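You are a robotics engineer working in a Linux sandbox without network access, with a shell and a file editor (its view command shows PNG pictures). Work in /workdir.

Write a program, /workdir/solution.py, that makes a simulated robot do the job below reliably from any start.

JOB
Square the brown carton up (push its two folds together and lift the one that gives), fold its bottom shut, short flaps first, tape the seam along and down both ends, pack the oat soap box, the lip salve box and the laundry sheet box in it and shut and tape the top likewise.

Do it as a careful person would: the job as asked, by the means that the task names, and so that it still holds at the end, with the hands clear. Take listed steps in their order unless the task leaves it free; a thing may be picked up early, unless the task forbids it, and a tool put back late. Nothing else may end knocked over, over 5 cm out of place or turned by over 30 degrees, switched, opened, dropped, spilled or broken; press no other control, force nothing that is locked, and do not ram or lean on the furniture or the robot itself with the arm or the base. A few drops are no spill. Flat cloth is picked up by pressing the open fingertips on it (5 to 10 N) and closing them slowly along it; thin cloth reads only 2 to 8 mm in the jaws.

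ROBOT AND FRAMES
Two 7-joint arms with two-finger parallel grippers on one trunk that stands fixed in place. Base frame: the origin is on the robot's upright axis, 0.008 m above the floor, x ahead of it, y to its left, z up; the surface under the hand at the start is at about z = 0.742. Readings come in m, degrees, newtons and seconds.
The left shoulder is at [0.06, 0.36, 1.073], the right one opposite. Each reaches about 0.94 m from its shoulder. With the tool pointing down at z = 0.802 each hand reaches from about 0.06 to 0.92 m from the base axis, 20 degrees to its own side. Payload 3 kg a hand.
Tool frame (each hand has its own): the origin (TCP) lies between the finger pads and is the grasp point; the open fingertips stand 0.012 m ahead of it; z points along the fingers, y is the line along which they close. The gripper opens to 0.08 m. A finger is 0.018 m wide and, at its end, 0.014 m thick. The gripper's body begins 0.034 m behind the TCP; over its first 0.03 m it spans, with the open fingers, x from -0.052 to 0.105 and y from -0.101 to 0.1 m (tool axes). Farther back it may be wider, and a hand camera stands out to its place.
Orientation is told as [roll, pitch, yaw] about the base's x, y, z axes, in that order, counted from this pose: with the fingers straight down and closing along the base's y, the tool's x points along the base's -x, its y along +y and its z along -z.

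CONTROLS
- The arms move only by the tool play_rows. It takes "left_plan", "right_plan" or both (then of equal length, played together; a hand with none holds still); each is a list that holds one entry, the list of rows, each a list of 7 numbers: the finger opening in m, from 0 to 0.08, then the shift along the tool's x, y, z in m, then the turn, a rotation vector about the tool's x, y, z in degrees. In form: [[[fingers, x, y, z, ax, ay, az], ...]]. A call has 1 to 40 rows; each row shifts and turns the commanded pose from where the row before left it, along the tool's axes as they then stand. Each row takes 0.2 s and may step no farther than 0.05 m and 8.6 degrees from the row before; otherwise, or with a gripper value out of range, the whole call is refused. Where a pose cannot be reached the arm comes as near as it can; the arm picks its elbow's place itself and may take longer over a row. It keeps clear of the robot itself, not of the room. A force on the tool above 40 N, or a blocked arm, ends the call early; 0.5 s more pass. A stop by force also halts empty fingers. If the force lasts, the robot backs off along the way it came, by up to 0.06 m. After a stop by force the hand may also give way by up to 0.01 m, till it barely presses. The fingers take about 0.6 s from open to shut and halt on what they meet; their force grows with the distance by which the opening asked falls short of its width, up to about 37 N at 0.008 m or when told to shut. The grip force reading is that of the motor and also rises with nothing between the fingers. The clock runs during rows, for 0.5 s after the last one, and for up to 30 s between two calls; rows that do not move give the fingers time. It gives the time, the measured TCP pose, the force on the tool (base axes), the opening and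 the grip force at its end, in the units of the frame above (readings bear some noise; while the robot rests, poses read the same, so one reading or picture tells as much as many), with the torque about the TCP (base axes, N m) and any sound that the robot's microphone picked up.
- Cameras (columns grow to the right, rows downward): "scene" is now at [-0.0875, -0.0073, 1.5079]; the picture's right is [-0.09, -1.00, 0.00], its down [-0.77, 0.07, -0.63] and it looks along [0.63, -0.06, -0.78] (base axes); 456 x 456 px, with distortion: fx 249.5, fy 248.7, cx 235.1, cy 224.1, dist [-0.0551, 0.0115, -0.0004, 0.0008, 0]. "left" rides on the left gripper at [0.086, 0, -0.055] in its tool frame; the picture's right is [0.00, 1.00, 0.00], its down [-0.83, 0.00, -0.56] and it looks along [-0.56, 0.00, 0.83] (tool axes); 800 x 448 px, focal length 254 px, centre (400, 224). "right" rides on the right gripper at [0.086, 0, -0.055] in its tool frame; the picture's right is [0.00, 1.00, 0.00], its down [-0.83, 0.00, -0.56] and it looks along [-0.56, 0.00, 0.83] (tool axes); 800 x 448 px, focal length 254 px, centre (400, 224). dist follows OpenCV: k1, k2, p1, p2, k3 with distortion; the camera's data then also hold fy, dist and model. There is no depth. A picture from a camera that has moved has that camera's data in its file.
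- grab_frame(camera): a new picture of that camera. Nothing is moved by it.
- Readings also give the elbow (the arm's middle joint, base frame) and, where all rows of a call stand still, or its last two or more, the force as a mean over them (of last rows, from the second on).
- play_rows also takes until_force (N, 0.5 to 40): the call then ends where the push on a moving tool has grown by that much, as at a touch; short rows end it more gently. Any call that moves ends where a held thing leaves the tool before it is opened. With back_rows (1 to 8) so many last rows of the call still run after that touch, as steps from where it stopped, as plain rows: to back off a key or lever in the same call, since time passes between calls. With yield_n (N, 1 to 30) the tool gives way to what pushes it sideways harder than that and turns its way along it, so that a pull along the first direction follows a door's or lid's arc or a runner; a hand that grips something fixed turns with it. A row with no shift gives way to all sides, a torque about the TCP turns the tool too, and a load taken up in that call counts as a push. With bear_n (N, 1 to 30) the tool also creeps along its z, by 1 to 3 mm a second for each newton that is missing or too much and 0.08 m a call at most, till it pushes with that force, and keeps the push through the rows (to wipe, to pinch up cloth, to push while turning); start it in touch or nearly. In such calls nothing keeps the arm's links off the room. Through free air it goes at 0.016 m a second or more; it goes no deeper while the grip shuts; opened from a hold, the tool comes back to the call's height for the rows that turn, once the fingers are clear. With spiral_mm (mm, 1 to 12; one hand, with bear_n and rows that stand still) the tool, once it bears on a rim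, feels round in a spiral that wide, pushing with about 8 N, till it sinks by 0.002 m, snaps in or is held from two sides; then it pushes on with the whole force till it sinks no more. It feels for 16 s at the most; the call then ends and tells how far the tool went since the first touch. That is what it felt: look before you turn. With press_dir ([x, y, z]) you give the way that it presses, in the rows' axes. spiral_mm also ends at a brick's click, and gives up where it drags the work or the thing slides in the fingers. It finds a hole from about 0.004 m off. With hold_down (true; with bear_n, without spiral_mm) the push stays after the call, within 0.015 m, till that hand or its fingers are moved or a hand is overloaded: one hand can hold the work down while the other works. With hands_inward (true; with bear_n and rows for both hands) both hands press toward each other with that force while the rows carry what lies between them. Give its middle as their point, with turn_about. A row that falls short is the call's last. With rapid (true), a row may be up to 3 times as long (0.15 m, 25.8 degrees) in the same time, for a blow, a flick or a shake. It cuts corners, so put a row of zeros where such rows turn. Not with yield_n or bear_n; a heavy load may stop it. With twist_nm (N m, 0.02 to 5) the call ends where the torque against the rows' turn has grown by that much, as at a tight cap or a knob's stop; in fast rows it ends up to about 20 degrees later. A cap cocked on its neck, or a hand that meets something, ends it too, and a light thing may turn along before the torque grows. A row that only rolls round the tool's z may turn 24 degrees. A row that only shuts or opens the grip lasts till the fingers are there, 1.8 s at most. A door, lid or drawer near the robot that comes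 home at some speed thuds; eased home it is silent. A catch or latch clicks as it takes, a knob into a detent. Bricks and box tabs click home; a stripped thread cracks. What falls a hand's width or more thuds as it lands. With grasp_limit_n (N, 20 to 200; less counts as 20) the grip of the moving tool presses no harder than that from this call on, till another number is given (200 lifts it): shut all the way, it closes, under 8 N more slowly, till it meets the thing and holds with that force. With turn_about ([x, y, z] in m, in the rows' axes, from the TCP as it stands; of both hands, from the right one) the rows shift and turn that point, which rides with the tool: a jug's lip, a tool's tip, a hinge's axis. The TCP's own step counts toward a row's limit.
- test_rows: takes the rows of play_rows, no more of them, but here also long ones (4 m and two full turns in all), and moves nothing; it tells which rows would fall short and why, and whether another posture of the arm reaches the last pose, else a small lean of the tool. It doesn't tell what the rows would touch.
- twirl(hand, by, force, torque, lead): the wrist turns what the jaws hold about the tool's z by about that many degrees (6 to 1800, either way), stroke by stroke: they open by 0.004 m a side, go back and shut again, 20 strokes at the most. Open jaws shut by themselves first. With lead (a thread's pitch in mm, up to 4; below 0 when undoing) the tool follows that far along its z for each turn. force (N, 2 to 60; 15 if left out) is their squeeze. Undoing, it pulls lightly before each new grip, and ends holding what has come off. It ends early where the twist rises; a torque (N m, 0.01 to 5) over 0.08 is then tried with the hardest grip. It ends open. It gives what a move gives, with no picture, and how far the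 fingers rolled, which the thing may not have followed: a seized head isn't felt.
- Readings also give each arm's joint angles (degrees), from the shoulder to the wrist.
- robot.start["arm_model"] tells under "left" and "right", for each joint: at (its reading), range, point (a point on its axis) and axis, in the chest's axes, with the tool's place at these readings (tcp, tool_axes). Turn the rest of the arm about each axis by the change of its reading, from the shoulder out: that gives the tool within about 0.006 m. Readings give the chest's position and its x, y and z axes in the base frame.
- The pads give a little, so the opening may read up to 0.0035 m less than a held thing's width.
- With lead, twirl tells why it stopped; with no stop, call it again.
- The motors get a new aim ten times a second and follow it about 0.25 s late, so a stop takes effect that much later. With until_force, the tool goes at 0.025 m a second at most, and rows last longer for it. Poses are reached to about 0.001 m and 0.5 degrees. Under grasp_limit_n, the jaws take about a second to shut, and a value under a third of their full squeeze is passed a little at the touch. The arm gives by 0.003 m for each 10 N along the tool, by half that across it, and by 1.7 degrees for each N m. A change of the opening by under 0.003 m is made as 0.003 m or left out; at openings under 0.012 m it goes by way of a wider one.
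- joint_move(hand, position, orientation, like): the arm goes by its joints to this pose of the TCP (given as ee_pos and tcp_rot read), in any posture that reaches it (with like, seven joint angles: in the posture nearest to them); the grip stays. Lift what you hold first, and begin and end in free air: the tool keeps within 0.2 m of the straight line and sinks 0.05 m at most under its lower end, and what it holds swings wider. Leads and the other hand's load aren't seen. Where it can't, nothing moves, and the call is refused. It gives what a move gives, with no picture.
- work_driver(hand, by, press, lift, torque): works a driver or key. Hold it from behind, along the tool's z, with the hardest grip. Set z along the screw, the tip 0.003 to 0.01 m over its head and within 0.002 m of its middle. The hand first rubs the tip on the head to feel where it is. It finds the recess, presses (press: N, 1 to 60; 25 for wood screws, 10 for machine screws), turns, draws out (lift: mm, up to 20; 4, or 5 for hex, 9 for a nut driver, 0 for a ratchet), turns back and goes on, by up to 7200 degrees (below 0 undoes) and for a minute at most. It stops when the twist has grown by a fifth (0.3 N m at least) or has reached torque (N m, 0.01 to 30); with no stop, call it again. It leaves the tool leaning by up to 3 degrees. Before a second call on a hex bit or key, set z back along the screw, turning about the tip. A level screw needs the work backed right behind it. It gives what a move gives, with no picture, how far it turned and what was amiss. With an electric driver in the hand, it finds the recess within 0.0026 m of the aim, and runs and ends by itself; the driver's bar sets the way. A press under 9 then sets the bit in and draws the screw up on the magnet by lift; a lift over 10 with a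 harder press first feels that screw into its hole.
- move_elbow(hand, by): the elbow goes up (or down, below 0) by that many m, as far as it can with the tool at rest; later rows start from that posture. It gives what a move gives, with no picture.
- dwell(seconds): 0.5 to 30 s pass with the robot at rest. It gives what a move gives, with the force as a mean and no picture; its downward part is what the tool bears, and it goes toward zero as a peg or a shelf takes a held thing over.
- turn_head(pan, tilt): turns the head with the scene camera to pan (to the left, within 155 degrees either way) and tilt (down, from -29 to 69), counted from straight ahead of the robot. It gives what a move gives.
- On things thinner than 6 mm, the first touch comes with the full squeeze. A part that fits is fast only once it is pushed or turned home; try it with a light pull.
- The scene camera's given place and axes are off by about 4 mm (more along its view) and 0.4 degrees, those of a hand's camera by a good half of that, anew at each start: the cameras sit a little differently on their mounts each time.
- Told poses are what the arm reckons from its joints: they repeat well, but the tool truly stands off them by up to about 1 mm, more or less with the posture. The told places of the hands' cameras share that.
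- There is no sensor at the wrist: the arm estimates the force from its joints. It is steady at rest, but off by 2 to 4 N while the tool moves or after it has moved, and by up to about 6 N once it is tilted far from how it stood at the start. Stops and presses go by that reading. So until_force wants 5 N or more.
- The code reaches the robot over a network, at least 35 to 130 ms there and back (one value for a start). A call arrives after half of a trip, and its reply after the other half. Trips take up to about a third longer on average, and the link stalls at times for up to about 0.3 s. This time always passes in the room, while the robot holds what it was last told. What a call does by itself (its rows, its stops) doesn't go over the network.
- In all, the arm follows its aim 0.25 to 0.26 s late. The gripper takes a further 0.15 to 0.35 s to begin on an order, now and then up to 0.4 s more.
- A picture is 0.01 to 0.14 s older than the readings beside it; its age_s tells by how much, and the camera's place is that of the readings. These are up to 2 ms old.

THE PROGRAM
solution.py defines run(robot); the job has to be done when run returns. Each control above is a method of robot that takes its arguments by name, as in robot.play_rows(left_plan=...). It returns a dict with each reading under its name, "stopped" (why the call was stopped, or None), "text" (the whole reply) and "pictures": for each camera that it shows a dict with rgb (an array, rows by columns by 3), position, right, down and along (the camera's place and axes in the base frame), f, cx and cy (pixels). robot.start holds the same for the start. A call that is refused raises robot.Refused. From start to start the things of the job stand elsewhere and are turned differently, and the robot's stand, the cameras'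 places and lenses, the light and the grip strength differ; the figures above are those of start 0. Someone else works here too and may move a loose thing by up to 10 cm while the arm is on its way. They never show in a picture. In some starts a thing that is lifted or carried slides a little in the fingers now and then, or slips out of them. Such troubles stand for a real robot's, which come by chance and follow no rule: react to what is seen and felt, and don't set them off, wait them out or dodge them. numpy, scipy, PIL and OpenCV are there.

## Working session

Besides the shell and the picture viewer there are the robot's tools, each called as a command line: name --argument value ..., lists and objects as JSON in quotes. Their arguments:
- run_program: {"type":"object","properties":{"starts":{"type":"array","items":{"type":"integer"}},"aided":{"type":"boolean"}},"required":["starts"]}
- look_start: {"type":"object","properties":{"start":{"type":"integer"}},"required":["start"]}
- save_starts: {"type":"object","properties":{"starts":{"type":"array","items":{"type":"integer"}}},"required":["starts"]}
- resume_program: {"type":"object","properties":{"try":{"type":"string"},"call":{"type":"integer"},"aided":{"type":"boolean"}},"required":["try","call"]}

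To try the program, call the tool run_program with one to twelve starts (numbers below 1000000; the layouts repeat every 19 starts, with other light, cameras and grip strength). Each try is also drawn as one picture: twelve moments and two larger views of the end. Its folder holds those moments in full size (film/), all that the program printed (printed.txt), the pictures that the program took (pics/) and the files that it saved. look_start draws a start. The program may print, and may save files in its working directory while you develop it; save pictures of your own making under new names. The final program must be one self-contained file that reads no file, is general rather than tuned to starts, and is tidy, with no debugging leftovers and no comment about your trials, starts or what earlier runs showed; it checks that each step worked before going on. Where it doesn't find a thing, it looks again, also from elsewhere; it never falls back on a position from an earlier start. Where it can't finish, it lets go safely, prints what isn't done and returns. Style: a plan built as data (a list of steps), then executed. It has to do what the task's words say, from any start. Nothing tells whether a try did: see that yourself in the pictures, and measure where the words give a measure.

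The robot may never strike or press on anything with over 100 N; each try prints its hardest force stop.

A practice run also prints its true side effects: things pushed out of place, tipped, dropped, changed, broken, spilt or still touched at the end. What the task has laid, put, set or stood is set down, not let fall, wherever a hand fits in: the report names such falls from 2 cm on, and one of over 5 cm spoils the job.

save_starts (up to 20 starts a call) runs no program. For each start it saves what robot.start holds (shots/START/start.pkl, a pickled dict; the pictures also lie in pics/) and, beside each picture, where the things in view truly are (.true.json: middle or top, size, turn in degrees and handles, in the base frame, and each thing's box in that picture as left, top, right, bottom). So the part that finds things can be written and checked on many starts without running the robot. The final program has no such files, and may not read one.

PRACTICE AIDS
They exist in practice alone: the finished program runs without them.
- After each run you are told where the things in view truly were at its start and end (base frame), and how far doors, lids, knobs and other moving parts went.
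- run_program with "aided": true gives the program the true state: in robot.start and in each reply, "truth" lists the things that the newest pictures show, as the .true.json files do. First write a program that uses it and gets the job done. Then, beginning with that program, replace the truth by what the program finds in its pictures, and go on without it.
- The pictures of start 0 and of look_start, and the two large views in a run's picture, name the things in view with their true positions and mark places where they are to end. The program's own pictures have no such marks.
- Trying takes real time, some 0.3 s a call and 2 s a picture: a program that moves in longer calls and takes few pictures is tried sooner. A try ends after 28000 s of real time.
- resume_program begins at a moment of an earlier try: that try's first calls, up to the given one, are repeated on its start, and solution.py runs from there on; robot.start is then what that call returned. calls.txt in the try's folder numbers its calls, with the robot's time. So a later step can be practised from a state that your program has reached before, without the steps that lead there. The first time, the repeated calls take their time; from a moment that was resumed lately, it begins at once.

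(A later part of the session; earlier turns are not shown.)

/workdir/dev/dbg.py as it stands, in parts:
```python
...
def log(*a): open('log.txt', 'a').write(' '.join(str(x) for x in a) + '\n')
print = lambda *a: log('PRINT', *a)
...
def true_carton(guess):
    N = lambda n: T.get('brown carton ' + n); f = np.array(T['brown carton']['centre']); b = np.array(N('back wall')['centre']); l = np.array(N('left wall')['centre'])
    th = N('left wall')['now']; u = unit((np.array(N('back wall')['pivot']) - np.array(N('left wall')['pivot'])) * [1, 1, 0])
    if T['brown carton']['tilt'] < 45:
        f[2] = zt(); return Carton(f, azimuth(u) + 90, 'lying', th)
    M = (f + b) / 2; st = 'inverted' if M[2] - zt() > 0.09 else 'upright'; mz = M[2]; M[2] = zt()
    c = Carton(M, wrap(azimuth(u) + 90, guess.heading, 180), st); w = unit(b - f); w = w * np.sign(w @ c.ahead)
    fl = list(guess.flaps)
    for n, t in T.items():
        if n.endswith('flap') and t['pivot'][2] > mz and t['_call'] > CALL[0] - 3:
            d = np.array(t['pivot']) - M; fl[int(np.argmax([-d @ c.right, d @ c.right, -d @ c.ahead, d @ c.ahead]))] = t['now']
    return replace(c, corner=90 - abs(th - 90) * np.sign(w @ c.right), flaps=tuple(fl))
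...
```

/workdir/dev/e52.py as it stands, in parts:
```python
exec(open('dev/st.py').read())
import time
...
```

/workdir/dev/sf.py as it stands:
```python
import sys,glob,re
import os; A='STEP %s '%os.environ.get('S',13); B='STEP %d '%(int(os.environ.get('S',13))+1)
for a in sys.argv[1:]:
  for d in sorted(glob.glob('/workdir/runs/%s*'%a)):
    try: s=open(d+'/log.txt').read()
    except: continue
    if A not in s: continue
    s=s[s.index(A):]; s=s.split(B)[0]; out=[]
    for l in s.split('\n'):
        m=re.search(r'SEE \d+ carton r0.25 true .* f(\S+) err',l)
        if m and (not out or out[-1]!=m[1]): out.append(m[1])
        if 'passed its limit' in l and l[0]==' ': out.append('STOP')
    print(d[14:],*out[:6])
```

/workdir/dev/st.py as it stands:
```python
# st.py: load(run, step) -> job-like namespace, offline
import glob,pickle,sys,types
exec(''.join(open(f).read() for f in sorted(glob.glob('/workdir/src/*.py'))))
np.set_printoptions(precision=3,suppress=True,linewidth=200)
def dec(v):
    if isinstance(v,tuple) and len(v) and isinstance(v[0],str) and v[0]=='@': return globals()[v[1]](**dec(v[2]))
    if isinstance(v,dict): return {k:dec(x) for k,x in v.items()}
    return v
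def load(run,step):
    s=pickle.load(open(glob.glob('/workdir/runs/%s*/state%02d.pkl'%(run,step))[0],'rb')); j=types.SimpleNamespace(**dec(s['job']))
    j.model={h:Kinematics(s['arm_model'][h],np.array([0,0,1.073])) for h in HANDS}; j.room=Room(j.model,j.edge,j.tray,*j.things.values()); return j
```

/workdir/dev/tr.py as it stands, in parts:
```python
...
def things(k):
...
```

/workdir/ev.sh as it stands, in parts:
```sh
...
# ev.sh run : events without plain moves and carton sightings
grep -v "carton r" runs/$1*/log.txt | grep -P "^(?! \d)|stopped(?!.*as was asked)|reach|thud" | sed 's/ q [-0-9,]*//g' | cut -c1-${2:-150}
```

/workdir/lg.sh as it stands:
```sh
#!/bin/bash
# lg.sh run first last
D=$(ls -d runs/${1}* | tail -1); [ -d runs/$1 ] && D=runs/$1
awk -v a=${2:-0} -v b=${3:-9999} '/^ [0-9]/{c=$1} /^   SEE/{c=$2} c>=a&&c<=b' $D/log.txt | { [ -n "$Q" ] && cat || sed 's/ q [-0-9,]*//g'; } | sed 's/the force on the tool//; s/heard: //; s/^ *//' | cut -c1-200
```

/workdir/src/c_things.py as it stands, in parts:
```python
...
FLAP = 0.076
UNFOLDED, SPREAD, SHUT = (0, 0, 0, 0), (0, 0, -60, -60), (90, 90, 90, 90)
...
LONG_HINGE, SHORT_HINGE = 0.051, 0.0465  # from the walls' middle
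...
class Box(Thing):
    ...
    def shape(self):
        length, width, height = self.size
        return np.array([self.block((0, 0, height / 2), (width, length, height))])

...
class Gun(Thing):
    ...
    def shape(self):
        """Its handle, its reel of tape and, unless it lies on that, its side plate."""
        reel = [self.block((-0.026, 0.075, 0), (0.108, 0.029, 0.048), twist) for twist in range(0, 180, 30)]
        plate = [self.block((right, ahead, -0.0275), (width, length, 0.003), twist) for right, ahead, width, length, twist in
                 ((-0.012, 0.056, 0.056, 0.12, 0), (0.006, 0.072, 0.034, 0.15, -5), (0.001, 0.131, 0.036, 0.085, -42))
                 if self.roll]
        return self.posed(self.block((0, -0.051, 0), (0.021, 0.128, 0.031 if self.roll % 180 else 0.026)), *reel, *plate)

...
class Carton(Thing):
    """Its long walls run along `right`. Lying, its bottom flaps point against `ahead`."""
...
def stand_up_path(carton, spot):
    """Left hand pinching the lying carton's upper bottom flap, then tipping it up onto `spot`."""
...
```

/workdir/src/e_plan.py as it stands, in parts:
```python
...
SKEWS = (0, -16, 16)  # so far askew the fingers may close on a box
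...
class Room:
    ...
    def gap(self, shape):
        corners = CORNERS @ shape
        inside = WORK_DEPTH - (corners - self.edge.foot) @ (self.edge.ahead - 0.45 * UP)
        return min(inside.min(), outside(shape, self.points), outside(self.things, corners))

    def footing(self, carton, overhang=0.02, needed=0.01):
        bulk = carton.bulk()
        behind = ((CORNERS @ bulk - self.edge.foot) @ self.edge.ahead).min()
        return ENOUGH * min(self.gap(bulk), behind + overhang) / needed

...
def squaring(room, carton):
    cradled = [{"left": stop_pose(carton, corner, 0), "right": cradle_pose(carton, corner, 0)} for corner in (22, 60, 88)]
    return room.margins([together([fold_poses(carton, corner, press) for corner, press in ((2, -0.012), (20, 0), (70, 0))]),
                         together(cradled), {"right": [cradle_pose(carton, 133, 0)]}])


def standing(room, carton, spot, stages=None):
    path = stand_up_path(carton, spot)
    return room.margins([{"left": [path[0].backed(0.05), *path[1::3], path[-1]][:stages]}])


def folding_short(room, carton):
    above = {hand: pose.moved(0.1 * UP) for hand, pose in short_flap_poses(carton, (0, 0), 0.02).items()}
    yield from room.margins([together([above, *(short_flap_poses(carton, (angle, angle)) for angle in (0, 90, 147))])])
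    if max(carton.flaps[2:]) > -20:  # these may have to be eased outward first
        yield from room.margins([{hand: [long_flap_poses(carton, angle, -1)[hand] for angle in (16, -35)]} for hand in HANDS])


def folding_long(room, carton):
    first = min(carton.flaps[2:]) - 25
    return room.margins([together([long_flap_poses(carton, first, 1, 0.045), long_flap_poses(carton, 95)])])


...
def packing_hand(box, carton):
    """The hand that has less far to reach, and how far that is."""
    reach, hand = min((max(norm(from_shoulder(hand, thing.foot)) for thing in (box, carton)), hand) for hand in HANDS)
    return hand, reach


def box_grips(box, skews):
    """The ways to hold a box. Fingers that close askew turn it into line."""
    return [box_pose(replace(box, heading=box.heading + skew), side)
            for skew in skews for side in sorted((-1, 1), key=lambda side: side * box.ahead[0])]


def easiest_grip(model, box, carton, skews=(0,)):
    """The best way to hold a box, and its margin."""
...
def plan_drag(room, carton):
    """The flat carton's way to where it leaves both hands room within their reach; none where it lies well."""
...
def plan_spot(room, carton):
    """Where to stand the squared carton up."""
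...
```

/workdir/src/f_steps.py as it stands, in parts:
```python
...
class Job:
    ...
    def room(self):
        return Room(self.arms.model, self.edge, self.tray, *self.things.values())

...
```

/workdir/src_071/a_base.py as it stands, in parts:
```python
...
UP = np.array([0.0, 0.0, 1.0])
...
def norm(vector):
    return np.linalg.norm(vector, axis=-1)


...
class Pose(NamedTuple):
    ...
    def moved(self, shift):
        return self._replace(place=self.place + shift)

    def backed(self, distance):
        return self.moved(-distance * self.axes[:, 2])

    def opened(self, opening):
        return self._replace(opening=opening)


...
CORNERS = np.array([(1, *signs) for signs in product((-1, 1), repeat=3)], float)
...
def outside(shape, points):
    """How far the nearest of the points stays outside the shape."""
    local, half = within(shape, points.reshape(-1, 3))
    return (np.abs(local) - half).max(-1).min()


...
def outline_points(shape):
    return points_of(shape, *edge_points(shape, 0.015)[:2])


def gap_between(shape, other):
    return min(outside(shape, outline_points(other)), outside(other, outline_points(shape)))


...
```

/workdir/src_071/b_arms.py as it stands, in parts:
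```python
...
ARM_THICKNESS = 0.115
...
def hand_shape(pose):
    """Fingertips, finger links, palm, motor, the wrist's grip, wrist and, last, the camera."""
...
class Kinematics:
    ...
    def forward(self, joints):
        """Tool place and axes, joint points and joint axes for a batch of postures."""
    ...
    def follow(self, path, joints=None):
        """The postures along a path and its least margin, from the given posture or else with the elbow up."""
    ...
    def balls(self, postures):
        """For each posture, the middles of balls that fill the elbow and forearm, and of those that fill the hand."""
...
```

```bash
cd /workdir; python3 sm.py 075; python3 dev/sf.py 075
```

```text
== 075_start104 s8 chose m10#11 10s | s9#218 carton0 NONE | NOTE taped 0.00 | s12#353 F2 stopped in row 5 (left hand): the held thing left the tool; the commanded p | TROUBLE 12 #353 pack lay_in carry stopped in row 5 (left hand): the held thing left the tool; the commanded pose is now the measur | END t1041
== 075_start105 NOTE taped 0.00 | s11 chose m10#0 1s | END t819
== 075_start106 s5 chose m10#9 12s | s6 chose m10#5 3s | s7 chose m9#10 30s | s8 chose m7#0 4s | NOTE taped 0.00 | s11 chose m10#13 5s | s11 chose m10#13 6s | s12 chose m10#0 1s | TROUBLE 12 #339 pack take_box the laundry sheet box is not between the fingers | s12 chose m10#0 1s | TROUBLE 12 #364 pack take_box the laundry sheet box is not between the fingers | s12 chose m10#0 2s | TROUBLE 12 #389 pack take_box the laundry sheet box is not between the fingers | s12 chose m10#0 1s | END t1269
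== 075_start107 s8 chose m15#9 18s | NOTE taped 0.00 | s10 chose m10#0 0s | s11 chose m10#0 1s | s14 chose m10#0 0s | NOTE pressed 1,1,1,1,1,1,1,0,1 | END t1009
== 075_start108 s2#12 box -16,19,1/31.0 | s8 chose m10#0 8s | s8 chose m10#0 0s | NOTE taped 0.00 | s10#264 F3 the right wrist leant on something, up to 29 N | s10#265 F4 the right wrist leant on something, up to 7 N | s10#266 F1 the right wrist leant on something, up to 7 N | s10#269 carton -1,-1,1/0.1 c-1 f0,-24,-3,-2 | TROUBLE 10 #269 pack lay_in the carton has been moved | s10#285 carton 2,1,1/-0.3 c-1 f0,-24,0,-0 | s10 chose m8#0 1s | s10#304 F8 stopped in row 13 (right hand):  45 N (the readings are from after the stop | TROUBLE 10 #304 pack lay_in stopped in row 13 (right hand): the force on the tool passed its limit at 45 N (the readings are from  | s10#320 carton -1,-0,1/-0.4 c0 f1,-24,0,-0 | END t1354
== 075_start111 s3 chose m2#6 5s | s5 chose m-7#1 1s | s5#78 carton NONE | s5#82 carton NONE | s5#86 carton NONE | s5#90 carton NONE | TROUBLE 5 #90 stand_up look_at_carton look the carton is not to be seen | s5#101 carton NONE | s5#105 carton NONE | s5#109 carton NONE | s5#113 carton NONE | s5#121 carton NONE | s5#125 carton NONE | s5#129 carton NONE | END t413
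== 075_start112 s8 chose m10#9 14s | s8 chose m10#0 0s | NOTE taped 0.00 | s10 chose m6#0 2s | END t951
== 075_start59 s4#51 carton0 NONE | s8 chose m9#10 17s | s8 chose m9#0 6s | NOTE taped 0.00 | s13 chose m10#0 17s | s13 chose m10#0 16s | END t985
075_start104 88,87,-60,-60
075_start105 88,87,-60,-59
075_start106 0,0,6,6 0,0,-6,-6 86,88,-4,-6
075_start107 0,0,6,6 0,0,-6,-6 88,85,-3,-6
075_start108 STOP -12,65,-16,-7 STOP -12,65,-19,-7 STOP -12,65,-60,-6
075_start112 0,0,6,6 0,0,-6,-6 88,87,-2,-6
075_start59 0,0,6,6 0,0,-6,-6 93,92,-1,-6
```

```bash
cd /workdir && ./lg.sh 075_start108 245 345 | grep -v "^[0-9]* t[0-9]* | [lr] [^|]*w[78][0-9.]*\( | r [^|]*w[78][0-9.]*\)\?$" | cut -c1-190; grep -n "CHOSE\|TROUBLE" runs/075_start108/log.txt | cut -c1-150 | head -30
```

```text
245 t494 | l 553,-116,858 F -1,-2,6 w70.5 | r 688,-350,858 F -2,1,5 w69.9
246 t499
247 t502 | l 564,-135,914 F -0,-1,1 w70.5 | r 676,-330,914 F 1,-1,1 w69.9
248 t504 | l 564,-135,1022 F -1,-0,2 w70.5 | r 676,-331,1022 F 0,-1,1 w69.9
249 t505 | r 644,-366,1143 F 1,-0,1 w69.9
SEE 253 carton r0.25 true (619,-231,751) 120.1 upr c92.3 f-0,0,-59,-59 err -0,-0,1/-0.1 c1 f0,-0,-0,-0 q0.75,0.87
SEE 257 box r0.16 true (794,-29,755) 61.0 err 0,-1,1/0.2 q0.72,0.72
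SEE 262 box r0.16 true (794,-29,755) 61.0 err -0,-1,1/0.7 q0.80,0.99
264 t536 | r 798,-27,789 F -0,0,3 w71.1 the right wrist leant on something, up to 29 N
265 t537 | r 798,-26,789 F -0,-1,4 w58.8 the right wrist leant on something, up to 7 N
266 t546 | r 646,-191,1002 F 1,-0,0 w58.5 the right wrist leant on something, up to 7 N
267 t549 | r 616,-228,982 F -1,-1,-0 w58.5
SEE 269 carton r0 true (628,-229,751) 121.2 upr c92.3 f-0,24,-59,-59 err NONE 
SEE 269 carton r0.16 true (628,-229,751) 121.2 upr c92.3 f-0,24,-59,-59 err -1,-1,1/0.1 c-1 f0,-24,-3,-2 q0.73,0.76
TROUBLE 10 #269 pack lay_in the carton has been moved
PRINT Could not pack the oat soap box: the carton has been moved
273 t559 | r 760,-52,1003 F -1,-0,-0 w58.5
274 t562 | r 797,-27,806 F -1,-1,1 w58.5
275 t564 | r 798,-27,789 F -1,-1,7 w58.2
SEE 285 carton r0.25 true (627,-229,751) 121.5 upr c92.3 f-0,24,-59,-59 err 2,1,1/-0.3 c-1 f0,-24,0,-0 q0.69,0.75
STEP 10 pack the oat soap box call 287 t590
CHOSE [] m8#0 1s
SEE 291 box r0.16 true (795,-31,755) 57.0 err 0,-1,1/0.1 q0.80,0.99
SEE 296 box r0.16 true (795,-31,755) 57.0 err -0,-1,1/0.3 q0.79,0.99
299 t611 | r 798,-29,786 F 0,-0,2 w58.5
300 t620 | r 635,-215,1002 F 1,0,0 w58.2
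301 t621 | r 627,-226,983 F -0,0,0 w58.2
SEE 303 carton r0 true (626,-229,751) 121.2 upr c92.3 f-0,24,-59,-59 err 2,1,1/-0.0 c-1 f0,-24,0,-0 q0.71,0.70
304 t624 | r 633,-224,878 F -1,-2,8 w58.2 stopped in row 13 (right hand):  passed its limit at 45 N (the readings are from after the stop); the commanded pose is now the m
TROUBLE 10 #304 pack lay_in stopped in row 13 (right hand):  passed its limit at 45 N (the readings are from after the stop); the commanded pose is now the m
PRINT Could not pack the oat soap box: stopped in row 13 (right hand):  passed its limit at 45 N (the readings are from after the stop); the commanded pose is now the measured one
308 t634 | r 774,-41,997 F -1,-0,0 w57.9
309 t635 | r 795,-30,801 F -0,1,-0 w57.9
310 t637 | r 795,-30,786 F -0,1,1 w57.9 stopped in row 7 (right hand):  changed by as much as was asked; the commanded pose now lies on the row's line, as far along as t
SEE 320 carton r0.25 true (628,-230,751) 121.6 upr c92.3 f-1,24,-59,-59 err -1,-0,1/-0.4 c0 f1,-24,0,-0 q0.70,0.76
STEP 10 pack the oat soap box call 322 t662
CHOSE [] m8#0 1s
SEE 326 box r0.16 true (793,-33,755) 51.0 err -1,-1,1/0.5 q0.79,0.98
SEE 331 box r0.16 true (793,-33,755) 51.0 err -1,-1,1/0.6 q0.78,0.99
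334 t682 | r 796,-31,786 F 1,1,1 w58.5
335 t691 | r 633,-216,1003 F 0,-0,1 w58.2
336 t693 | r 625,-227,983 F -0,0,0 w58.2
SEE 338 carton r0 true (624,-232,751) 122.0 upr c92.3 f-1,24,-59,-59 err 2,2,1/-0.8 c0 f1,-24,0,-0 q0.69,0.65
339 t696 | r 630,-227,878 F -2,-0,8 w58.2 stopped in row 13 (right hand):  passed its limit at 49 N (the readings are from after the stop); the commanded pose is now the m
TROUBLE 10 #339 pack lay_in stopped in row 13 (right hand):  passed its limit at 49 N (the readings are from after the stop); the commanded pose is now the m
PRINT Could not pack the oat soap box: stopped in row 13 (right hand):  passed its limit at 49 N (the readings are from after the stop); the commanded pose is now the measured one
343 t705 | r 778,-39,996 F -2,0,2 w57.9
344 t707 | r 793,-31,800 F -0,1,-0 w57.9
345 t709 | r 794,-32,787 F -0,-1,1 w57.9 stopped in row 8 (right hand):  changed by as much as was asked; the commanded pose now lies on the row's line, as far along as t
22:   CHOSE ['(654,-261,752) -12.8 lyi c2.0 f0,0,0,0', '(638,-283,752) -6.8 lyi c2.0 f0,0,0,0'] m16#8 1s
74:   CHOSE (630,-162,752) 60.0 inv c90.0 f0,0,0,0 m18#0 0s
90:   CHOSE [] m22#0 0s
104:   CHOSE [] m20#0 0s
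118:   CHOSE [[80.0, -0.08], [100, 0]] m10#0 8s
129:   CHOSE [] m10#0 0s
216:   CHOSE [[100.07, 0.0], [110.0, 0.0]] m15#3 0s
244:   CHOSE [[111.46, 0.0], [120.0, 0.0]] m11#3 1s
283:TROUBLE 10 #269 pack lay_in the carton has been moved
300:   CHOSE [] m8#0 1s
317:TROUBLE 10 #304 pack lay_in stopped in row 13 (right hand): the force on the tool passed its limit at 45 N (the readings are from after the stop);
334:   CHOSE [] m8#0 1s
351:TROUBLE 10 #339 pack lay_in stopped in row 13 (right hand): the force on the tool passed its limit at 49 N (the readings are from after the stop);
368:   CHOSE [] m9#0 1s
394:   CHOSE [] m10#0 1s
406:TROUBLE 11 #394 pack lay_in the carton has been moved
423:   CHOSE [] m10#0 1s
431:TROUBLE 11 #419 pack take_box the lip salve box is not between the fingers
445:   CHOSE [] m10#0 1s
475:   CHOSE [] m13#0 1s
499:   CHOSE [[100.0, 0.0], [70, 0]] m5#3 9s
505:TROUBLE 13 #495 place_for raise_long_flaps bend_long_flaps stopped in row 25 (left hand): the force on the tool passed its limit at 51 N (the read
519:   CHOSE [[100.0, 0.0], [70, 0]] m7#3 8s
523:TROUBLE 13 #513 place_for approach_carton travel travel stopped in row 4 (right hand): the force on the tool passed its limit at 48 N (the reading
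537:   CHOSE [[100.0, 0.0], [70, 0]] m3#2 7s
541:TROUBLE 13 #531 place_for approach_carton travel travel stopped in row 6 (left hand): the force on the tool passed its limit at 76 N (the readings
558:   CHOSE [[122.62, -0.04], [70.0, 0.04]] m0#1 5s
564:TROUBLE 13 #556 place_for raise_long_flaps bend_long_flaps stopped in row 25 (left hand): the force on the tool passed its limit at 50 N (the read
578:   CHOSE [[121.95, -0.04], [70.0, 0.0]] m0#1 5s
584:TROUBLE 13 #577 place_for raise_long_flaps bend_long_flaps stopped in row 18 (left hand): the force on the tool passed its limit at 51 N (the read
```

View /workdir/runs/075_start108/film.png

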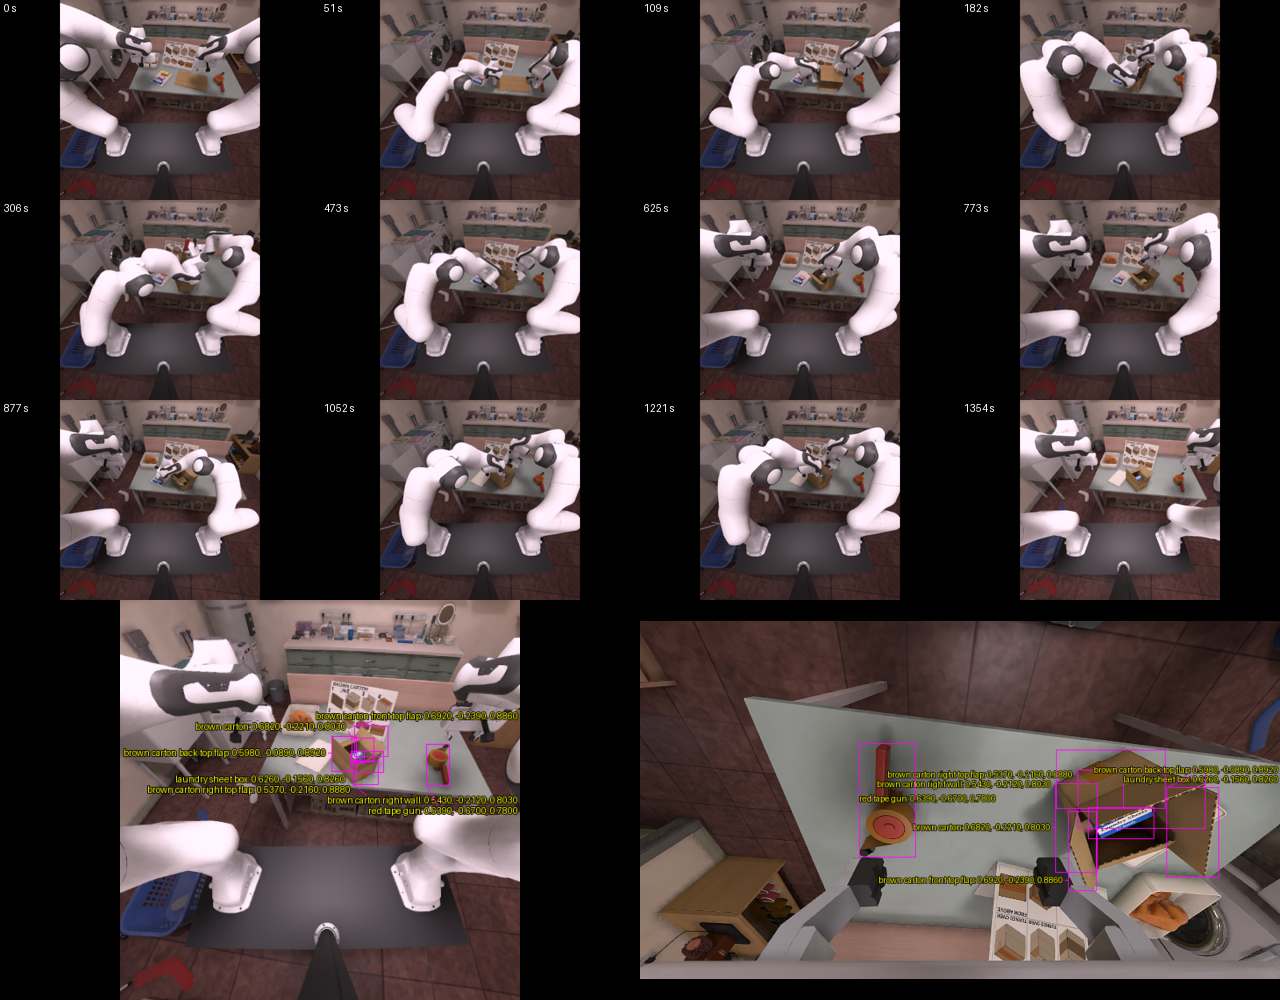

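```bash
cd /workdir && export OMP_NUM_THREADS=1 && cat > dev/e53.py <<'E'
exec(open('dev/st.py').read())
import os,re
for d in sorted(glob.glob('runs/07[15]*')+glob.glob('runs/063*')+glob.glob('runs/057*')):
    L=open(d+'/log.txt').read()
    for st in (10,11,12):
        try: j=load(d[5:],st); j2=load(d[5:],st+1)
        except Exception as e: continue
        c=j2.carton; box=j.room.boxes[0]; hand,reach=packing_hand(box,c); m=j.model[hand]
        if d.endswith('108') and st==10: c=replace(c,foot=np.array([.619,-.231,.751]),heading=120)
        pose,mg=easiest_grip(m,box,c,SKEWS); post,mm=m.follow([pose,pose.moved(0.2*UP)])
        w=norm(m.balls(post)[0][0,:,None]-outline_points(c.shape())).min(1)-ARM_THICKNESS/2
        seg=L.split('STEP %d '%st)[1].split('STEP')[0]
        if w.min()<0.04 or 'leant' in seg: print(d[5:],st,hand,'reach %.2f'%reach,'m%.0f %.0f'%(mg,mm),(w*1000).round()[2:],'hand %.0f'%(1000*gap_between(hand_shape(pose.opened(.07)),c.shape())),re.findall(r'the \w+ \w+ leant.*?N',seg)[:2])
E
python3 dev/e53.py; grep -h "leant" runs/0[5-7]*/log.txt | sed 's/.*the \(left\|right\)/\1/' | sort | uniq -c | sort -rn | head -20; grep -l leant runs/0[5-7]*/log.txt
```

```text
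063_start56 12 right reach 0.72 m15 40 [ 12.  46.  99. 153. 235.] hand 24 []
075_start108 10 right reach 0.80 m12 15 [  3.  49.  92. 138. 161.] hand 21 ['the right wrist leant on something, up to 29 N', 'the right wrist leant on something, up to 7 N']
075_start108 11 right reach 0.76 m10 14 [ -6.  12.  68. 106. 175.] hand -19 []
075_start108 12 right reach 0.73 m15 31 [ 18.  59.  97. 145. 216.] hand 2 []
      2 right wrist leant on something, up to 7 N
      1 right wrist leant on something, up to 29 N
      1 right forearm leant on something, up to 33 N hardest press of base, trunk or arm so far: 33 N
      1 right forearm leant on something, up to 28 N hardest press of base, trunk or arm so far: 33 N
      1 right forearm leant on something, up to 27 N
runs/057_start54/log.txt
runs/075_start108/log.txt
```

```bash
cd /workdir && export OMP_NUM_THREADS=1 && Q=1 ./lg.sh 075_start108 263 266 | cut -c1-170; cat > dev/e54.py <<'E'
exec(open('dev/st.py').read())
import re
j=load('075_start108',10); m=j.model['right']
c=replace(j.carton,foot=np.array([.619,-.231,.751]),heading=120,flaps=SPREAD)
L=open('runs/075_start108/log.txt').read().split('\n')
for n in (264,299):
    l=[x for x in L if x.startswith(' %d '%n)][0]; q=np.radians([[float(v) for v in re.findall(r' q (\S+)',l)[-1].split(',')]])
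    place,tool,points,axes=m.forward(q); A=np.array([c.right,c.ahead,UP])
    print(n,'tcp',A@(place[0]-c.foot),'j6',A@(points[0,5]-c.foot),'ax6',A@axes[0,5],'j7',A@(points[0,6]-c.foot),'z',A@tool[0,:,2],'x',A@tool[0,:,0]); print((m.balls(q)[0][0]-c.foot)@A.T)
box=j.room.boxes[0]
for p in box_grips(box,SKEWS):
    post,mm=m.follow([p,p.moved(0.2*UP)]); w=norm(m.balls(post)[0][0,:,None]-outline_points(c.shape())).min(1)-ARM_THICKNESS/2
    print(np.degrees(post[0]).round(),round(mm),(w*1000).round()[2:5],round(1000*gap_between(hand_shape(p.opened(.07)),c.shape())))
print(c.middle+SHORT_HINGE+FLAP)
E
python3 dev/e54.py; sed -n '/^def outline_points/,/^def gap_between/p' src/a_base.py
```

```text
263 t533 | r 797,-27,832 F 1,0,0 w71.1 q 7,61,25,69,-21,38,-194
264 t536 | r 798,-27,789 F -0,0,3 w71.1 q 9,66,22,66,-20,35,-196 the right wrist leant on something, up to 29 N
265 t537 | r 798,-26,789 F -0,-1,4 w58.8 q 8,66,22,67,-20,34,-196 the right wrist leant on something, up to 7 N
266 t546 | r 646,-191,1002 F 1,-0,0 w58.5 q 13,16,-1,109,19,59,8 the right wrist leant on something, up to 7 N
264 tcp [0.258 0.09  0.035] j6 [0.113 0.074 0.206] ax6 [-0.02   0.997  0.077] j7 [0.229 0.083 0.131] z [ 0.297  0.079 -0.951] x [0.912 0.271 0.308]
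[[-0.249  0.031  0.362]
 [-0.228  0.133  0.399]
 [ 0.113  0.074  0.206]
 [ 0.112  0.134  0.211]
 [ 0.033  0.128  0.272]
 [-0.046  0.082  0.329]
 [-0.124  0.055  0.389]]
299 tcp [0.258 0.083 0.04 ] j6 [0.111 0.07  0.209] ax6 [-0.019  0.998  0.059] j7 [0.227 0.076 0.135] z [ 0.309  0.062 -0.949] x [0.933 0.173 0.315]
[[-0.251  0.03   0.368]
 [-0.23   0.132  0.404]
 [ 0.111  0.07   0.209]
 [ 0.109  0.13   0.213]
 [ 0.031  0.125  0.274]
 [-0.047  0.08   0.333]
 [-0.126  0.054  0.394]]
[ 21.  67.   4.  56.  17.  51. 101.] 15 [ 3. 49. 92.] 22
[ 31.  85.  -6.  21. -10.  83. -60.] -27 [66. 75. 84.] 39
[ 34.  66. -17.  62.  40.  48. 107.] 5 [  6.  55. 103.] 21
[ 28.  77.   4.  34. -17.  81. -43.] -41 [69. 77. 95.] 42
[24. 73. -3. 45. 23. 63. 85.] 7 [16. 57. 88.] 24
[ 32.  85. -11.  22.  -6.  77. -76.] -11 [59. 70. 80.] 34
0.1753
def outline_points(shape):
    return points_of(shape, *edge_points(shape, 0.015)[:2])


def gap_between(shape, other):
```

```bash
cd /workdir && grep -n "SEE\|CHOSE\|STEP\|TROUB" runs/075_start111/log.txt | cut -c1-170 | head -30; sed -n '/^def find_carton/,/^def find_gun/p' src/d_eyes.py
```

```text
1:STEP 0 find the flat carton call 0 t0
5:   SEE 5 carton r0.45 true (672,-286,754) -9.7 lyi c2.0 f0,0,0,0 err 2,0,-1/-0.2 c0 f0,0,0,0 q0.83,0.92
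6:STEP 1 feel how high the table is call 5 t4
10:   SEE 10 carton r0 true (672,-286,754) -9.7 lyi c2.0 f0,0,0,0 err 2,0,-1/-0.2 c0 f0,0,0,0 q0.95,0.93
13:STEP 2 find the table's edge, the tape gun and the boxes call 12 t15
14:   SEE 12 gun r0.5 true (656,-704,754) 2.0 roll 0 err 2,0,1/-0.1 q0.80,0.98
15:   SEE 12 box r0.35 true (649,-81,758) 14.0 err NONE 
17:   SEE 14 box r0.35 true (649,-81,758) 14.0 err -0,2,1/0.2 q0.29,1.00
18:   SEE 14 box r0.35 true (634,2,758) 5.0 err 1,0,1/0.2 q0.40,0.95
19:   SEE 14 box r0.35 true (621,80,758) 12.0 err -0,1,1/-0.3 q0.71,1.00
21:STEP 3 push the carton's folds together and lift one call 14 t19
22:   CHOSE ['(625,-277,755) -9.9 lyi c2.0 f0,0,0,0', '(617,-326,755) -9.9 lyi c2.0 f0,0,0,0'] m2#6 5s
28:   SEE 21 carton r0.25 true (619,-322,754) -9.4 lyi c2.0 f0,0,0,0 err 0,1,1/0.1 c0 f0,0,0,0 q0.86,0.96
31:   SEE 25 carton r0.25 true (619,-322,754) -9.4 lyi c2.0 f0,0,0,0 err -0,1,1/0.1 c0 f0,0,0,0 q0.85,0.95
35:   SEE 30 carton r0 true (619,-322,754) -9.4 lyi c2.0 f0,0,0,0 err -0,1,1/0.1 c0 f0,0,0,0 q0.89,0.91
52:   SEE 46 carton r0.25 true (615,-332,754) -9.4 lyi c30.1 f0,0,0,0 err NONE 
53:   SEE 46 carton r0.25 true (615,-332,754) -9.4 lyi c30.1 f0,0,0,0 err -0,0,1/-0.0 c-0 f0,0,0,0 q0.84,0.90
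54:STEP 4 square the carton up call 46 t94
58:   SEE 51 carton r0 true (615,-332,754) -9.4 lyi c30.1 f0,0,0,0 err -0,0,1/-0.0 c-0 f0,0,0,0 q0.84,0.86
69:   SEE 63 carton r0.25 true (616,-330,754) -9.4 lyi c90.5 f0,0,0,0 err NONE 
70:   SEE 63 carton r0.25 true (616,-330,754) -9.4 lyi c90.5 f0,0,0,0 err NONE 
71:   SEE 63 carton r0.25 true (616,-330,754) -9.4 lyi c90.5 f0,0,0,0 err -0,1,1/0.0 c-0 f0,0,0,0 q0.77,0.94
72:   SEE 63 carton r0.25 true (616,-330,754) -9.4 lyi c90.5 f0,0,0,0 err -0,1,1/0.0 c-0 f0,0,0,0 q0.77,0.94
73:STEP 5 stand the carton bottom up call 63 t143
74:   CHOSE (598,-219,755) 80.0 inv c90.0 f0,0,0,0 m-7#1 1s
78:   SEE 68 carton r0 true (616,-330,754) -9.4 lyi c90.5 f0,0,0,0 err -0,1,1/0.0 c-0 f0,0,0,0 q0.53,0.89
87:   SEE 78 carton r0.25 true (593,-218,754) 79.6 inv c86.6 f0,0,0,-1 err NONE 
88:   SEE 78 carton r0.25 true (593,-218,754) 79.6 inv c86.6 f0,0,0,-1 err NONE 
91:   SEE 82 carton r0.25 true (593,-218,754) 79.6 inv c86.6 f0,0,0,-1 err NONE 
92:   SEE 82 carton r0.25 true (593,-218,754) 79.6 inv c86.6 f0,0,0,-1 err NONE 
def find_carton(views, carton, reach, height=0.0):
    """Looks within `reach` of the given carton; `height` tells how unsure the table's height is."""
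    corner = 2 if carton.stance != "lying" else 15 * (carton.corner > FLAT)
    in_view = (2, 3) if max(carton.flaps[2:]) > 20 else (2, 3, 0, 1)  # folded, the long flaps hide the short ones
    loose = [i for i in in_view if carton.flaps[i] not in (0, 90)]

    def fit(guess):
        starts = guess, climb(views, guess, [0.015, 0.015, 0, 6, 7 * (corner > 5), 0, 0, 0, 0])
        guess = max((refine(views, start, [0.01, 0.01, height, 4, corner, 0, 0, 0, 0]) for start in starts),
                    key=partial(likeness, views))
        for i in loose + loose[:-1]:
            tries = [guess.varied(np.eye(9)[5 + i] * (angle - guess.flaps[i]))
                     for angle in (sweep(-25, 99, 2) if i < 2 else sweep(-91, 89, 2))]
            guess = max(tries, key=lambda other: (edge_support(views, other) - 0.55).sum()
                        - 0.15 * min(20, abs(other.flaps[i] - carton.flaps[i])))
        return refine(views, guess, [0.005, 0.005, height, 2, corner, *(4 * (i in loose) for i in range(4))], (4, 3))

    return search(views, [carton], fit) or search(views, scatter(views, carton, carton.bulk(), reach, range(-84, 90, 12)), fit)


def still_there(views, carton):
    seen = refine(views, carton, [0.004, 0.004, 0, 1.5, 2 * (carton.corner > FLAT), *(3 * (flap not in (0, 90)) for flap in carton.flaps)])
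    return seen.near(carton) and quality(views, seen) > 1.05


def find_gun(views, gun, reach):
```

View /workdir/runs/075_start111/film.png

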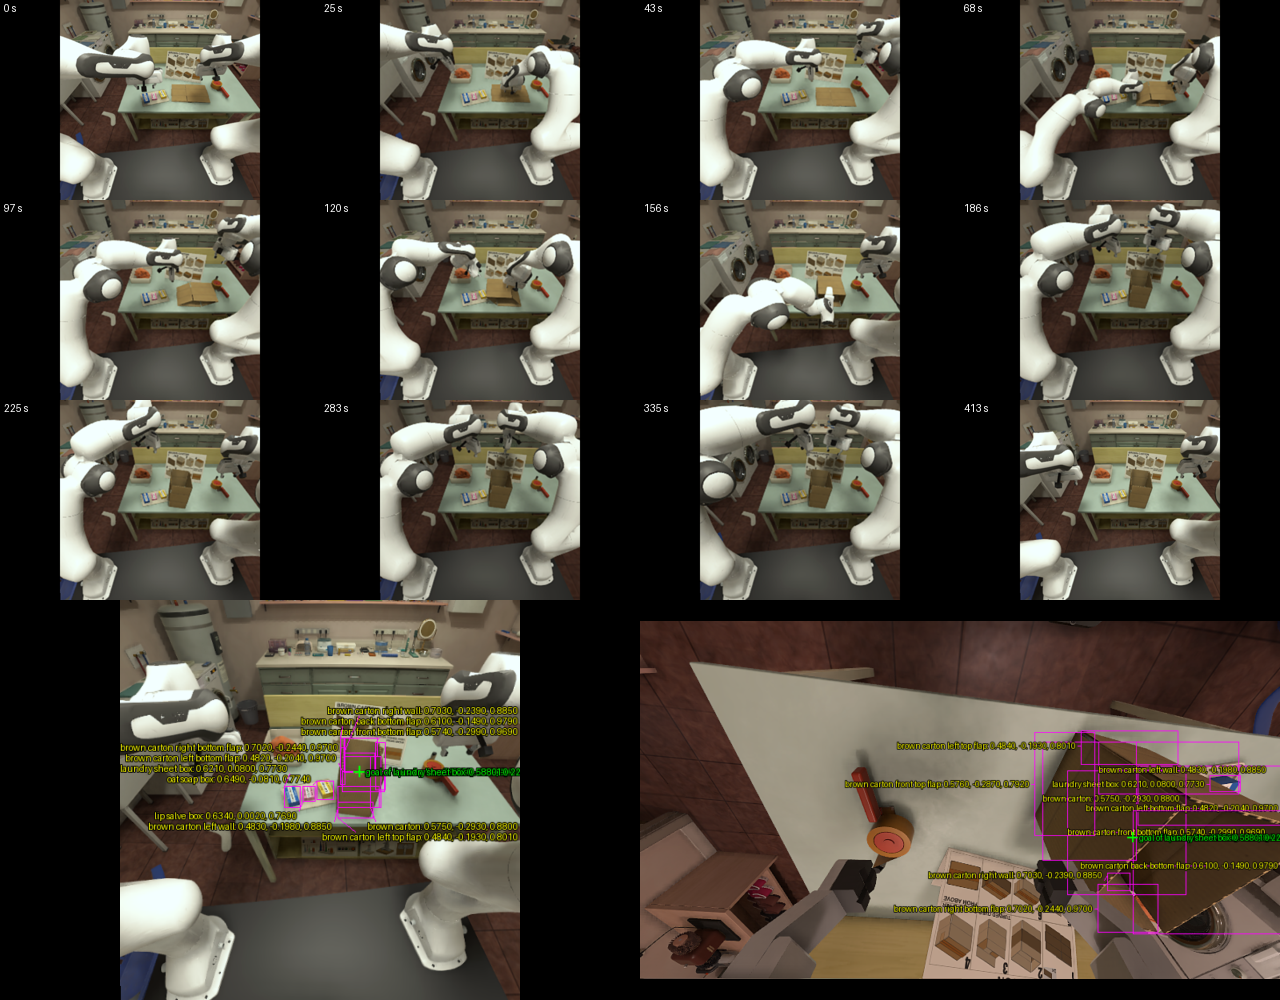

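```bash
cd /workdir && export OMP_NUM_THREADS=1 && cat > dev/e55.py <<'E'
exec(open('dev/st.py').read())
j=load('075_start111',5); room=j.room; carton=j.carton
print(j.edge,j.tray)
spot=plan_spot(room,carton); print(spot)
path=stand_up_path(carton,spot)
for p in [path[0].backed(0.05), *path[1::3], path[-1]]:
    sh=hand_shape(p); co=CORNERS@sh
    print(p.place,'%.4f'%room.gap(sh),[round(outside(t[None],co),3) for t in room.things[:4]])
for x,y,h in ((.598,-.219,80),(.6,-.25,70),(.6,-.25,80),(.58,-.25,80),(.6,-.28,70),(.58,-.28,80)):
    s=Carton(np.array([x,y,j.table]),h,'inverted')
    print(x,y,h,np.round([room.footing(s,needed=0.02),*standing(room,carton,s)]),np.round(list(folding_long(room,s))),np.round(list(folding_short(room,s))))
j=load('075_start111',3); room=j.room; carton=j.carton
way=plan_drag(room,carton); sq=replace(way[-1],corner=90)
print(way[-1].foot,np.round(list(squaring(room,sq))),np.round(list(standing(room,sq,sq,3))))
E
python3 dev/e55.py
```

```text
Thing(foot=array([ 0.425, -0.334,  0.755]), heading=-6) Box(foot=array([0.635, 0.001, 0.755]), heading=np.float64(99.95058205908342), size=(0.26, 0.17, 0.01), name=None)
Carton(foot=array([ 0.598, -0.219,  0.755]), heading=80, stance='inverted', corner=90.0, flaps=(0, 0, 0, 0))
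[ 0.467 -0.259  0.909] -0.0027 [np.float64(0.361), np.float64(0.002), np.float64(0.501), np.float64(0.127)]
[ 0.515 -0.271  0.954] 0.0290 [np.float64(0.374), np.float64(0.029), np.float64(0.457), np.float64(0.099)]
[ 0.55  -0.234  1.052] 0.0616 [np.float64(0.351), np.float64(0.08), np.float64(0.44), np.float64(0.214)]
[ 0.59  -0.193  1.081] 0.1353 [np.float64(0.337), np.float64(0.204), np.float64(0.406), np.float64(0.293)]
[ 0.571 -0.137  1.036] 0.2258 [np.float64(0.317), np.float64(0.265), np.float64(0.442), np.float64(0.258)]
[ 0.571 -0.137  0.992] 0.1871 [np.float64(0.317), np.float64(0.265), np.float64(0.442), np.float64(0.214)]
0.598 -0.219 80 [-4. -7. 24.] [292.  32.  36.  33.] [ 89.  42.  29.  -5. 379. 476.  29.  36.]
0.6 -0.25 70 [11. -7. 20.] [281.  22.  31.  26.] [153.  41.  32.  14. 379. 476.  19.  32.]
0.6 -0.25 80 [18. -7. 18.] [278.  27.  37.  31.] [ 91.  38.  30. -14. 380. 448.  24.  37.]
0.58 -0.25 80 [21. -7. 21.] [281.  31.  33.  31.] [ 48.  40.  34. -11. 378. 455.  28.  33.]
0.6 -0.28 70 [32. -7. 13.] [279.  16.  32.  28.] [118.  37.  32.   7. 381. 451.  12.  32.]
0.58 -0.28 80 [37. -7. 14.] [279.  26.  34.  33.] [ 59.  35.  34. -19. 384. 410.  23.  34.]
[ 0.617 -0.326  0.755] [ 29.   2. 347.   7.  42. 103.   7.  41.  92.  42.] [ 5. 33.]
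```

```bash
cd /workdir && Q=1 ./lg.sh 075_start106 330 340 | cut -c1-200;  ./lg.sh 075_start106 355 425 | grep "SEE.*box\|w[0-6][0-9]\.\|TROUB" | cut -c1-150 | head -30; ./lg.sh 075_start107 480 500 | cut -c1-120
```

```text
330 t712 | l 606,-16,1147 F 0,2,2 w79.7 q 30,12,4,94,5,63,-28 | r 697,-265,1148 F -1,1,1 w80.0 q -1,16,7,87,10,79,-96
SEE 332 carton r0.25 true (675,-132,756) 80.1 upr c91.7 f0,0,-59,-60 err -1,-0,1/0.0 c1 f0,-0,0,-1 q0.56,0.87
STEP 12 pack the laundry sheet box call 332 t712
CHOSE [] m10#0 1s
333 t716 | r 440,-500,1118 F 0,1,-1 w80.0 q -28,-27,7,139,3,68,-23
334 t720 | l 790,189,1027 F -1,2,2 w79.7 q 20,35,-15,78,28,63,104
335 t722 | l 802,186,905 F -1,1,3 w79.7 q 19,46,-12,78,32,52,99
SEE 336 box r0.16 true (798,191,760) -57.0 err -0,2,1/-0.0 q0.74,0.99
337 t724 | l 800,190,836 F -2,0,3 w67.6 q 18,51,-10,78,34,46,96
338 t726 | l 799,190,789 F -1,-0,3 w67.6 q 17,56,-9,77,35,43,95
339 t728 | l 799,190,790 F -1,0,3 w56.1 q 17,56,-9,77,35,43,95
TROUBLE 12 #339 pack take_box the laundry sheet box is not between the fingers
PRINT Could not pack the laundry sheet box: the laundry sheet box is not between the fingers
SEE 357 box r0.16 true (796,191,760) -61.0 err 0,2,1/0.2 q0.74,1.00
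SEE 361 box r0.16 true (796,191,760) -61.0 err 0,2,1/0.3 q0.74,1.00
362 t761 | l 798,189,835 F -0,0,3 w67.0
363 t764 | l 798,189,789 F -1,2,2 w67.0
364 t765 | l 798,189,789 F -1,2,4 w56.4
TROUBLE 12 #364 pack take_box the laundry sheet box is not between the fingers
SEE 382 box r0.16 true (795,191,760) -64.0 err 1,2,1/-0.1 q0.74,1.00
SEE 386 box r0.16 true (795,191,760) -64.0 err 0,3,1/-0.0 q0.74,0.99
387 t799 | l 796,190,834 F -2,0,1 w67.0
388 t801 | l 796,190,789 F -1,0,2 w67.0
389 t803 | l 796,189,790 F -0,1,2 w56.7
TROUBLE 12 #389 pack take_box the laundry sheet box is not between the fingers
SEE 407 box r0.16 true (794,190,760) -67.0 err -1,4,1/0.2 q0.74,0.97
408 t831 | l 793,190,835 F -2,1,1 w69.8
409 t834 | l 793,189,790 F -2,-1,2 w69.8
410 t836 | l 793,189,789 F -2,-1,2 w56.4
TROUBLE 12 #410 pack take_box the laundry sheet box is not between the fingers
480 t958 | l 636,83,863 F -1,1,16 w80.0 | r 353,74,941 F 0,-0,-3 w22.1
481 t958 | l 636,83,863 F -1,1,15 w80.0 | r 354,74,941 F 0,-0,-0 w22.1
482 t959 | l 636,83,863 F -1,1,15 w80.0 | r 356,74,941 F 0,0,-2 w22.1
483 t960 | l 636,83,863 F -0,0,14 w80.0 | r 356,74,940 F -2,1,-2 w22.1
484 t961 | l 637,83,863 F 1,0,14 w80.0 | r 357,74,941 F -5,2,-3 w22.1 rip
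485 t962 | l 637,83,863 F 1,0,14 w80.0
486 t963 | l 637,83,863 F 1,-0,14 w80.0 | r 358,73,922 F -2,2,-2 w22.1 rip
487 t964 | l 637,83,863 F 1,0,14 w80.0
488 t966 | l 637,83,863 F 1,0,14 w80.0 | r 358,73,904 F -3,1,-1 w22.1 rip
489 t967 | l 637,83,863 F 1,0,13 w80.0
pressed 1,1,1
490 t969 | l 637,83,863 F 2,-0,13 w80.0 | r 394,67,948 F -1,-1,-4 w22.1
491 t970 | l 637,83,863 F 2,-0,13 w80.0 | r 403,64,956 F -0,0,-3 w22.1
492 t971 | l 637,83,863 F 1,0,14 w80.0 | r 415,63,962 F 1,-0,-2 w22.1
493 t972 | l 637,83,863 F 1,0,14 w80.0 | r 426,61,968 F -1,-0,-3 w22.1
494 t973 | l 637,83,863 F 1,0,14 w80.0 | r 437,59,974 F 1,1,-3 w22.1
495 t974 | l 637,83,863 F 1,1,14 w80.0 | r 448,57,977 F -3,-1,-5 w22.1 snap
496 t975 | l 637,83,863 F 2,0,13 w80.0 | r 409,64,977 F 3,-2,-2 w22.1
497 t976 | l 637,83,863 F 1,1,14 w80.0 | r 398,5,977 F 2,1,-2 w22.1
498 t978 | l 637,83,863 F 2,0,13 w80.0 | r 398,4,1081 F 2,0,-4 w22.1
499 t980 | l 636,84,906 F 2,0,0 w79.8
500 t981 | l 658,201,906 F 0,0,0 w79.8
```

```bash
cd /workdir && n=$(grep -n "pressed 1,1,1,1,1,1,1,0,1" runs/075_start107/log.txt | cut -d: -f1); sed -n "$((n-50)),$((n))p" runs/075_start107/log.txt | grep "| r\|pressed" | sed 's/ q [-0-9,]*//g' | cut -c1-130; sed -n '/^def taped_share/,/^def /p' src/d_eyes.py; grep taped runs/075_start107/log.txt
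```

```text
 432 t871 | l 555,36,864 F -1,3,17 w69.0 | r 674,-410,1015 F 0,-1,2 w80.0
 433 t872 | l 555,36,864 F -2,3,17 w69.0 | r 674,-410,889 F 0,-2,3 w80.0
 435 t877 | l 555,36,864 F -2,3,17 w69.0 | r 675,-410,774 F 1,-0,2 w60.0
 436 t878 | l 555,36,864 F -1,3,17 w69.0 | r 675,-410,774 F 0,-0,2 w22.1
 437 t880 | l 555,36,864 F -2,3,17 w69.0 | r 674,-410,873 F 1,1,-3 w22.1
 438 t884 | l 555,36,864 F -2,3,17 w69.0 | r 677,-138,1032 F 1,-1,-3 w22.1
 439 t891 | l 555,36,864 F -2,3,17 w69.0 | r 757,-1,986 F 0,0,-4 w22.1
 440 t892 | l 555,36,864 F -2,3,17 w69.0 | r 746,0,987 F 7,2,-4 w22.2 heard: rip
 441 t893 | l 555,36,864 F -2,3,17 w69.0 | r 746,0,987 F 7,2,-3 w22.2
 442 t895 | l 555,36,864 F -2,3,17 w69.0 | r 746,1,1004 F 5,-0,-4 w22.2 heard: rip
 444 t897 | l 555,36,864 F -2,3,17 w69.1 | r 746,0,1024 F 6,-1,-3 w22.2 heard: rip
 445 t898 | l 555,36,864 F -2,3,17 w69.1 | r 746,0,1024 F 6,-1,-3 w22.2
   pressed 1,1,1
 446 t901 | l 555,36,864 F -2,3,17 w69.1 | r 725,5,1050 F 3,-1,-2 w22.1
 447 t902 | l 555,36,864 F -1,3,16 w69.1 | r 724,5,1044 F 2,1,6 w22.1 heard: rip
 449 t905 | l 555,36,864 F -1,2,16 w69.1 | r 706,8,1044 F 2,-2,7 w22.1 heard: rip
 450 t906 | l 555,36,864 F -1,3,17 w69.1 | r 706,8,1044 F 2,-2,7 w22.1
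 451 t907 | l 555,36,864 F -1,3,16 w69.1 | r 687,13,1044 F -0,-1,9 w22.1 heard: rip
 452 t908 | l 555,36,864 F -1,3,16 w69.1 | r 687,13,1044 F -0,-1,9 w22.1
   pressed 1,1,1
 453 t910 | l 551,38,907 F 1,2,0 w69.8 | r 687,13,1044 F 0,-1,10 w22.1
 454 t912 | l 580,195,906 F 0,0,1 w69.8 | r 687,13,1044 F -1,-1,8 w22.1
 455 t916 | l 655,184,907 F 1,0,0 w79.8 | r 687,13,1044 F 2,-1,7 w22.1
 456 t919 | l 637,86,882 F 1,2,1 w79.8 | r 687,13,1044 F 3,-0,7 w22.1
 457 t921 | l 637,86,864 F -1,0,9 w80.0 | r 687,13,1044 F 2,-1,6 w22.1
 458 t922 | l 637,86,864 F -1,-0,9 w80.0 | r 669,16,1044 F 4,-1,6 w22.1 heard: rip
 460 t926 | l 637,86,864 F -0,-0,9 w80.0 | r 638,21,1043 F 0,2,6 w22.1 heard: rip
 462 t929 | l 637,86,864 F -1,0,9 w80.0 | r 606,27,1042 F 5,-0,6 w22.1 heard: rip
 463 t930 | l 637,86,864 F -1,0,9 w80.0 | r 606,27,1042 F 5,-0,6 w22.1
 464 t932 | l 637,86,864 F -0,-0,8 w80.0 | r 575,33,1039 F 4,-1,4 w22.1 heard: rip
 466 t935 | l 637,86,864 F -1,-0,8 w80.0 | r 543,39,1036 F 2,0,6 w22.1 heard: rip
 468 t938 | l 637,86,864 F -1,-0,9 w80.0 | r 511,44,1030 F 2,-1,6 w21.9 heard: rip
 470 t941 | l 637,86,864 F -1,0,9 w80.0 | r 479,50,1025 F -1,-0,5 w21.9 heard: rip, rip
 472 t944 | l 637,86,864 F -1,0,9 w80.0 | r 449,57,1018 F 2,-2,5 w21.9
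 473 t945 | l 637,86,864 F -1,0,9 w80.0 | r 448,57,1018 F 1,-2,6 w21.9
 474 t946 | l 637,86,864 F -1,-0,9 w80.0 | r 448,57,1017 F -0,-3,8 w21.9
 475 t947 | l 637,86,864 F -0,-0,9 w80.0 | r 448,57,1017 F -0,-2,7 w22.1
 476 t949 | l 637,86,864 F -1,-0,9 w80.0 | r 418,62,1008 F 1,-1,6 w22.2 heard: rip
NOTE pressed 1,1,1,1,1,1,1,0,1
def taped_share(views, carton):
    """On how much of the seam, to both sides of it, the colour is richer than the card's."""
    points = np.array([[carton.point(along, across, carton.lid) for along in np.linspace(-0.104, 0.104, 12)]
                       for across in (-0.05, 0.05, -0.008, 0.008)])
    rich = np.array([view.sample(view.tones, view.project(points))[..., 2] * view.shows(points).all(0) for view in views])
    return ((rich[:, 2:] - rich[:, :2]).max(0) > 0.45).all(0).mean()


def find_table_edge(views, carton):
   taped 1.00
   taped 1.00
NOTE taped 0.00
   taped 1.00
```

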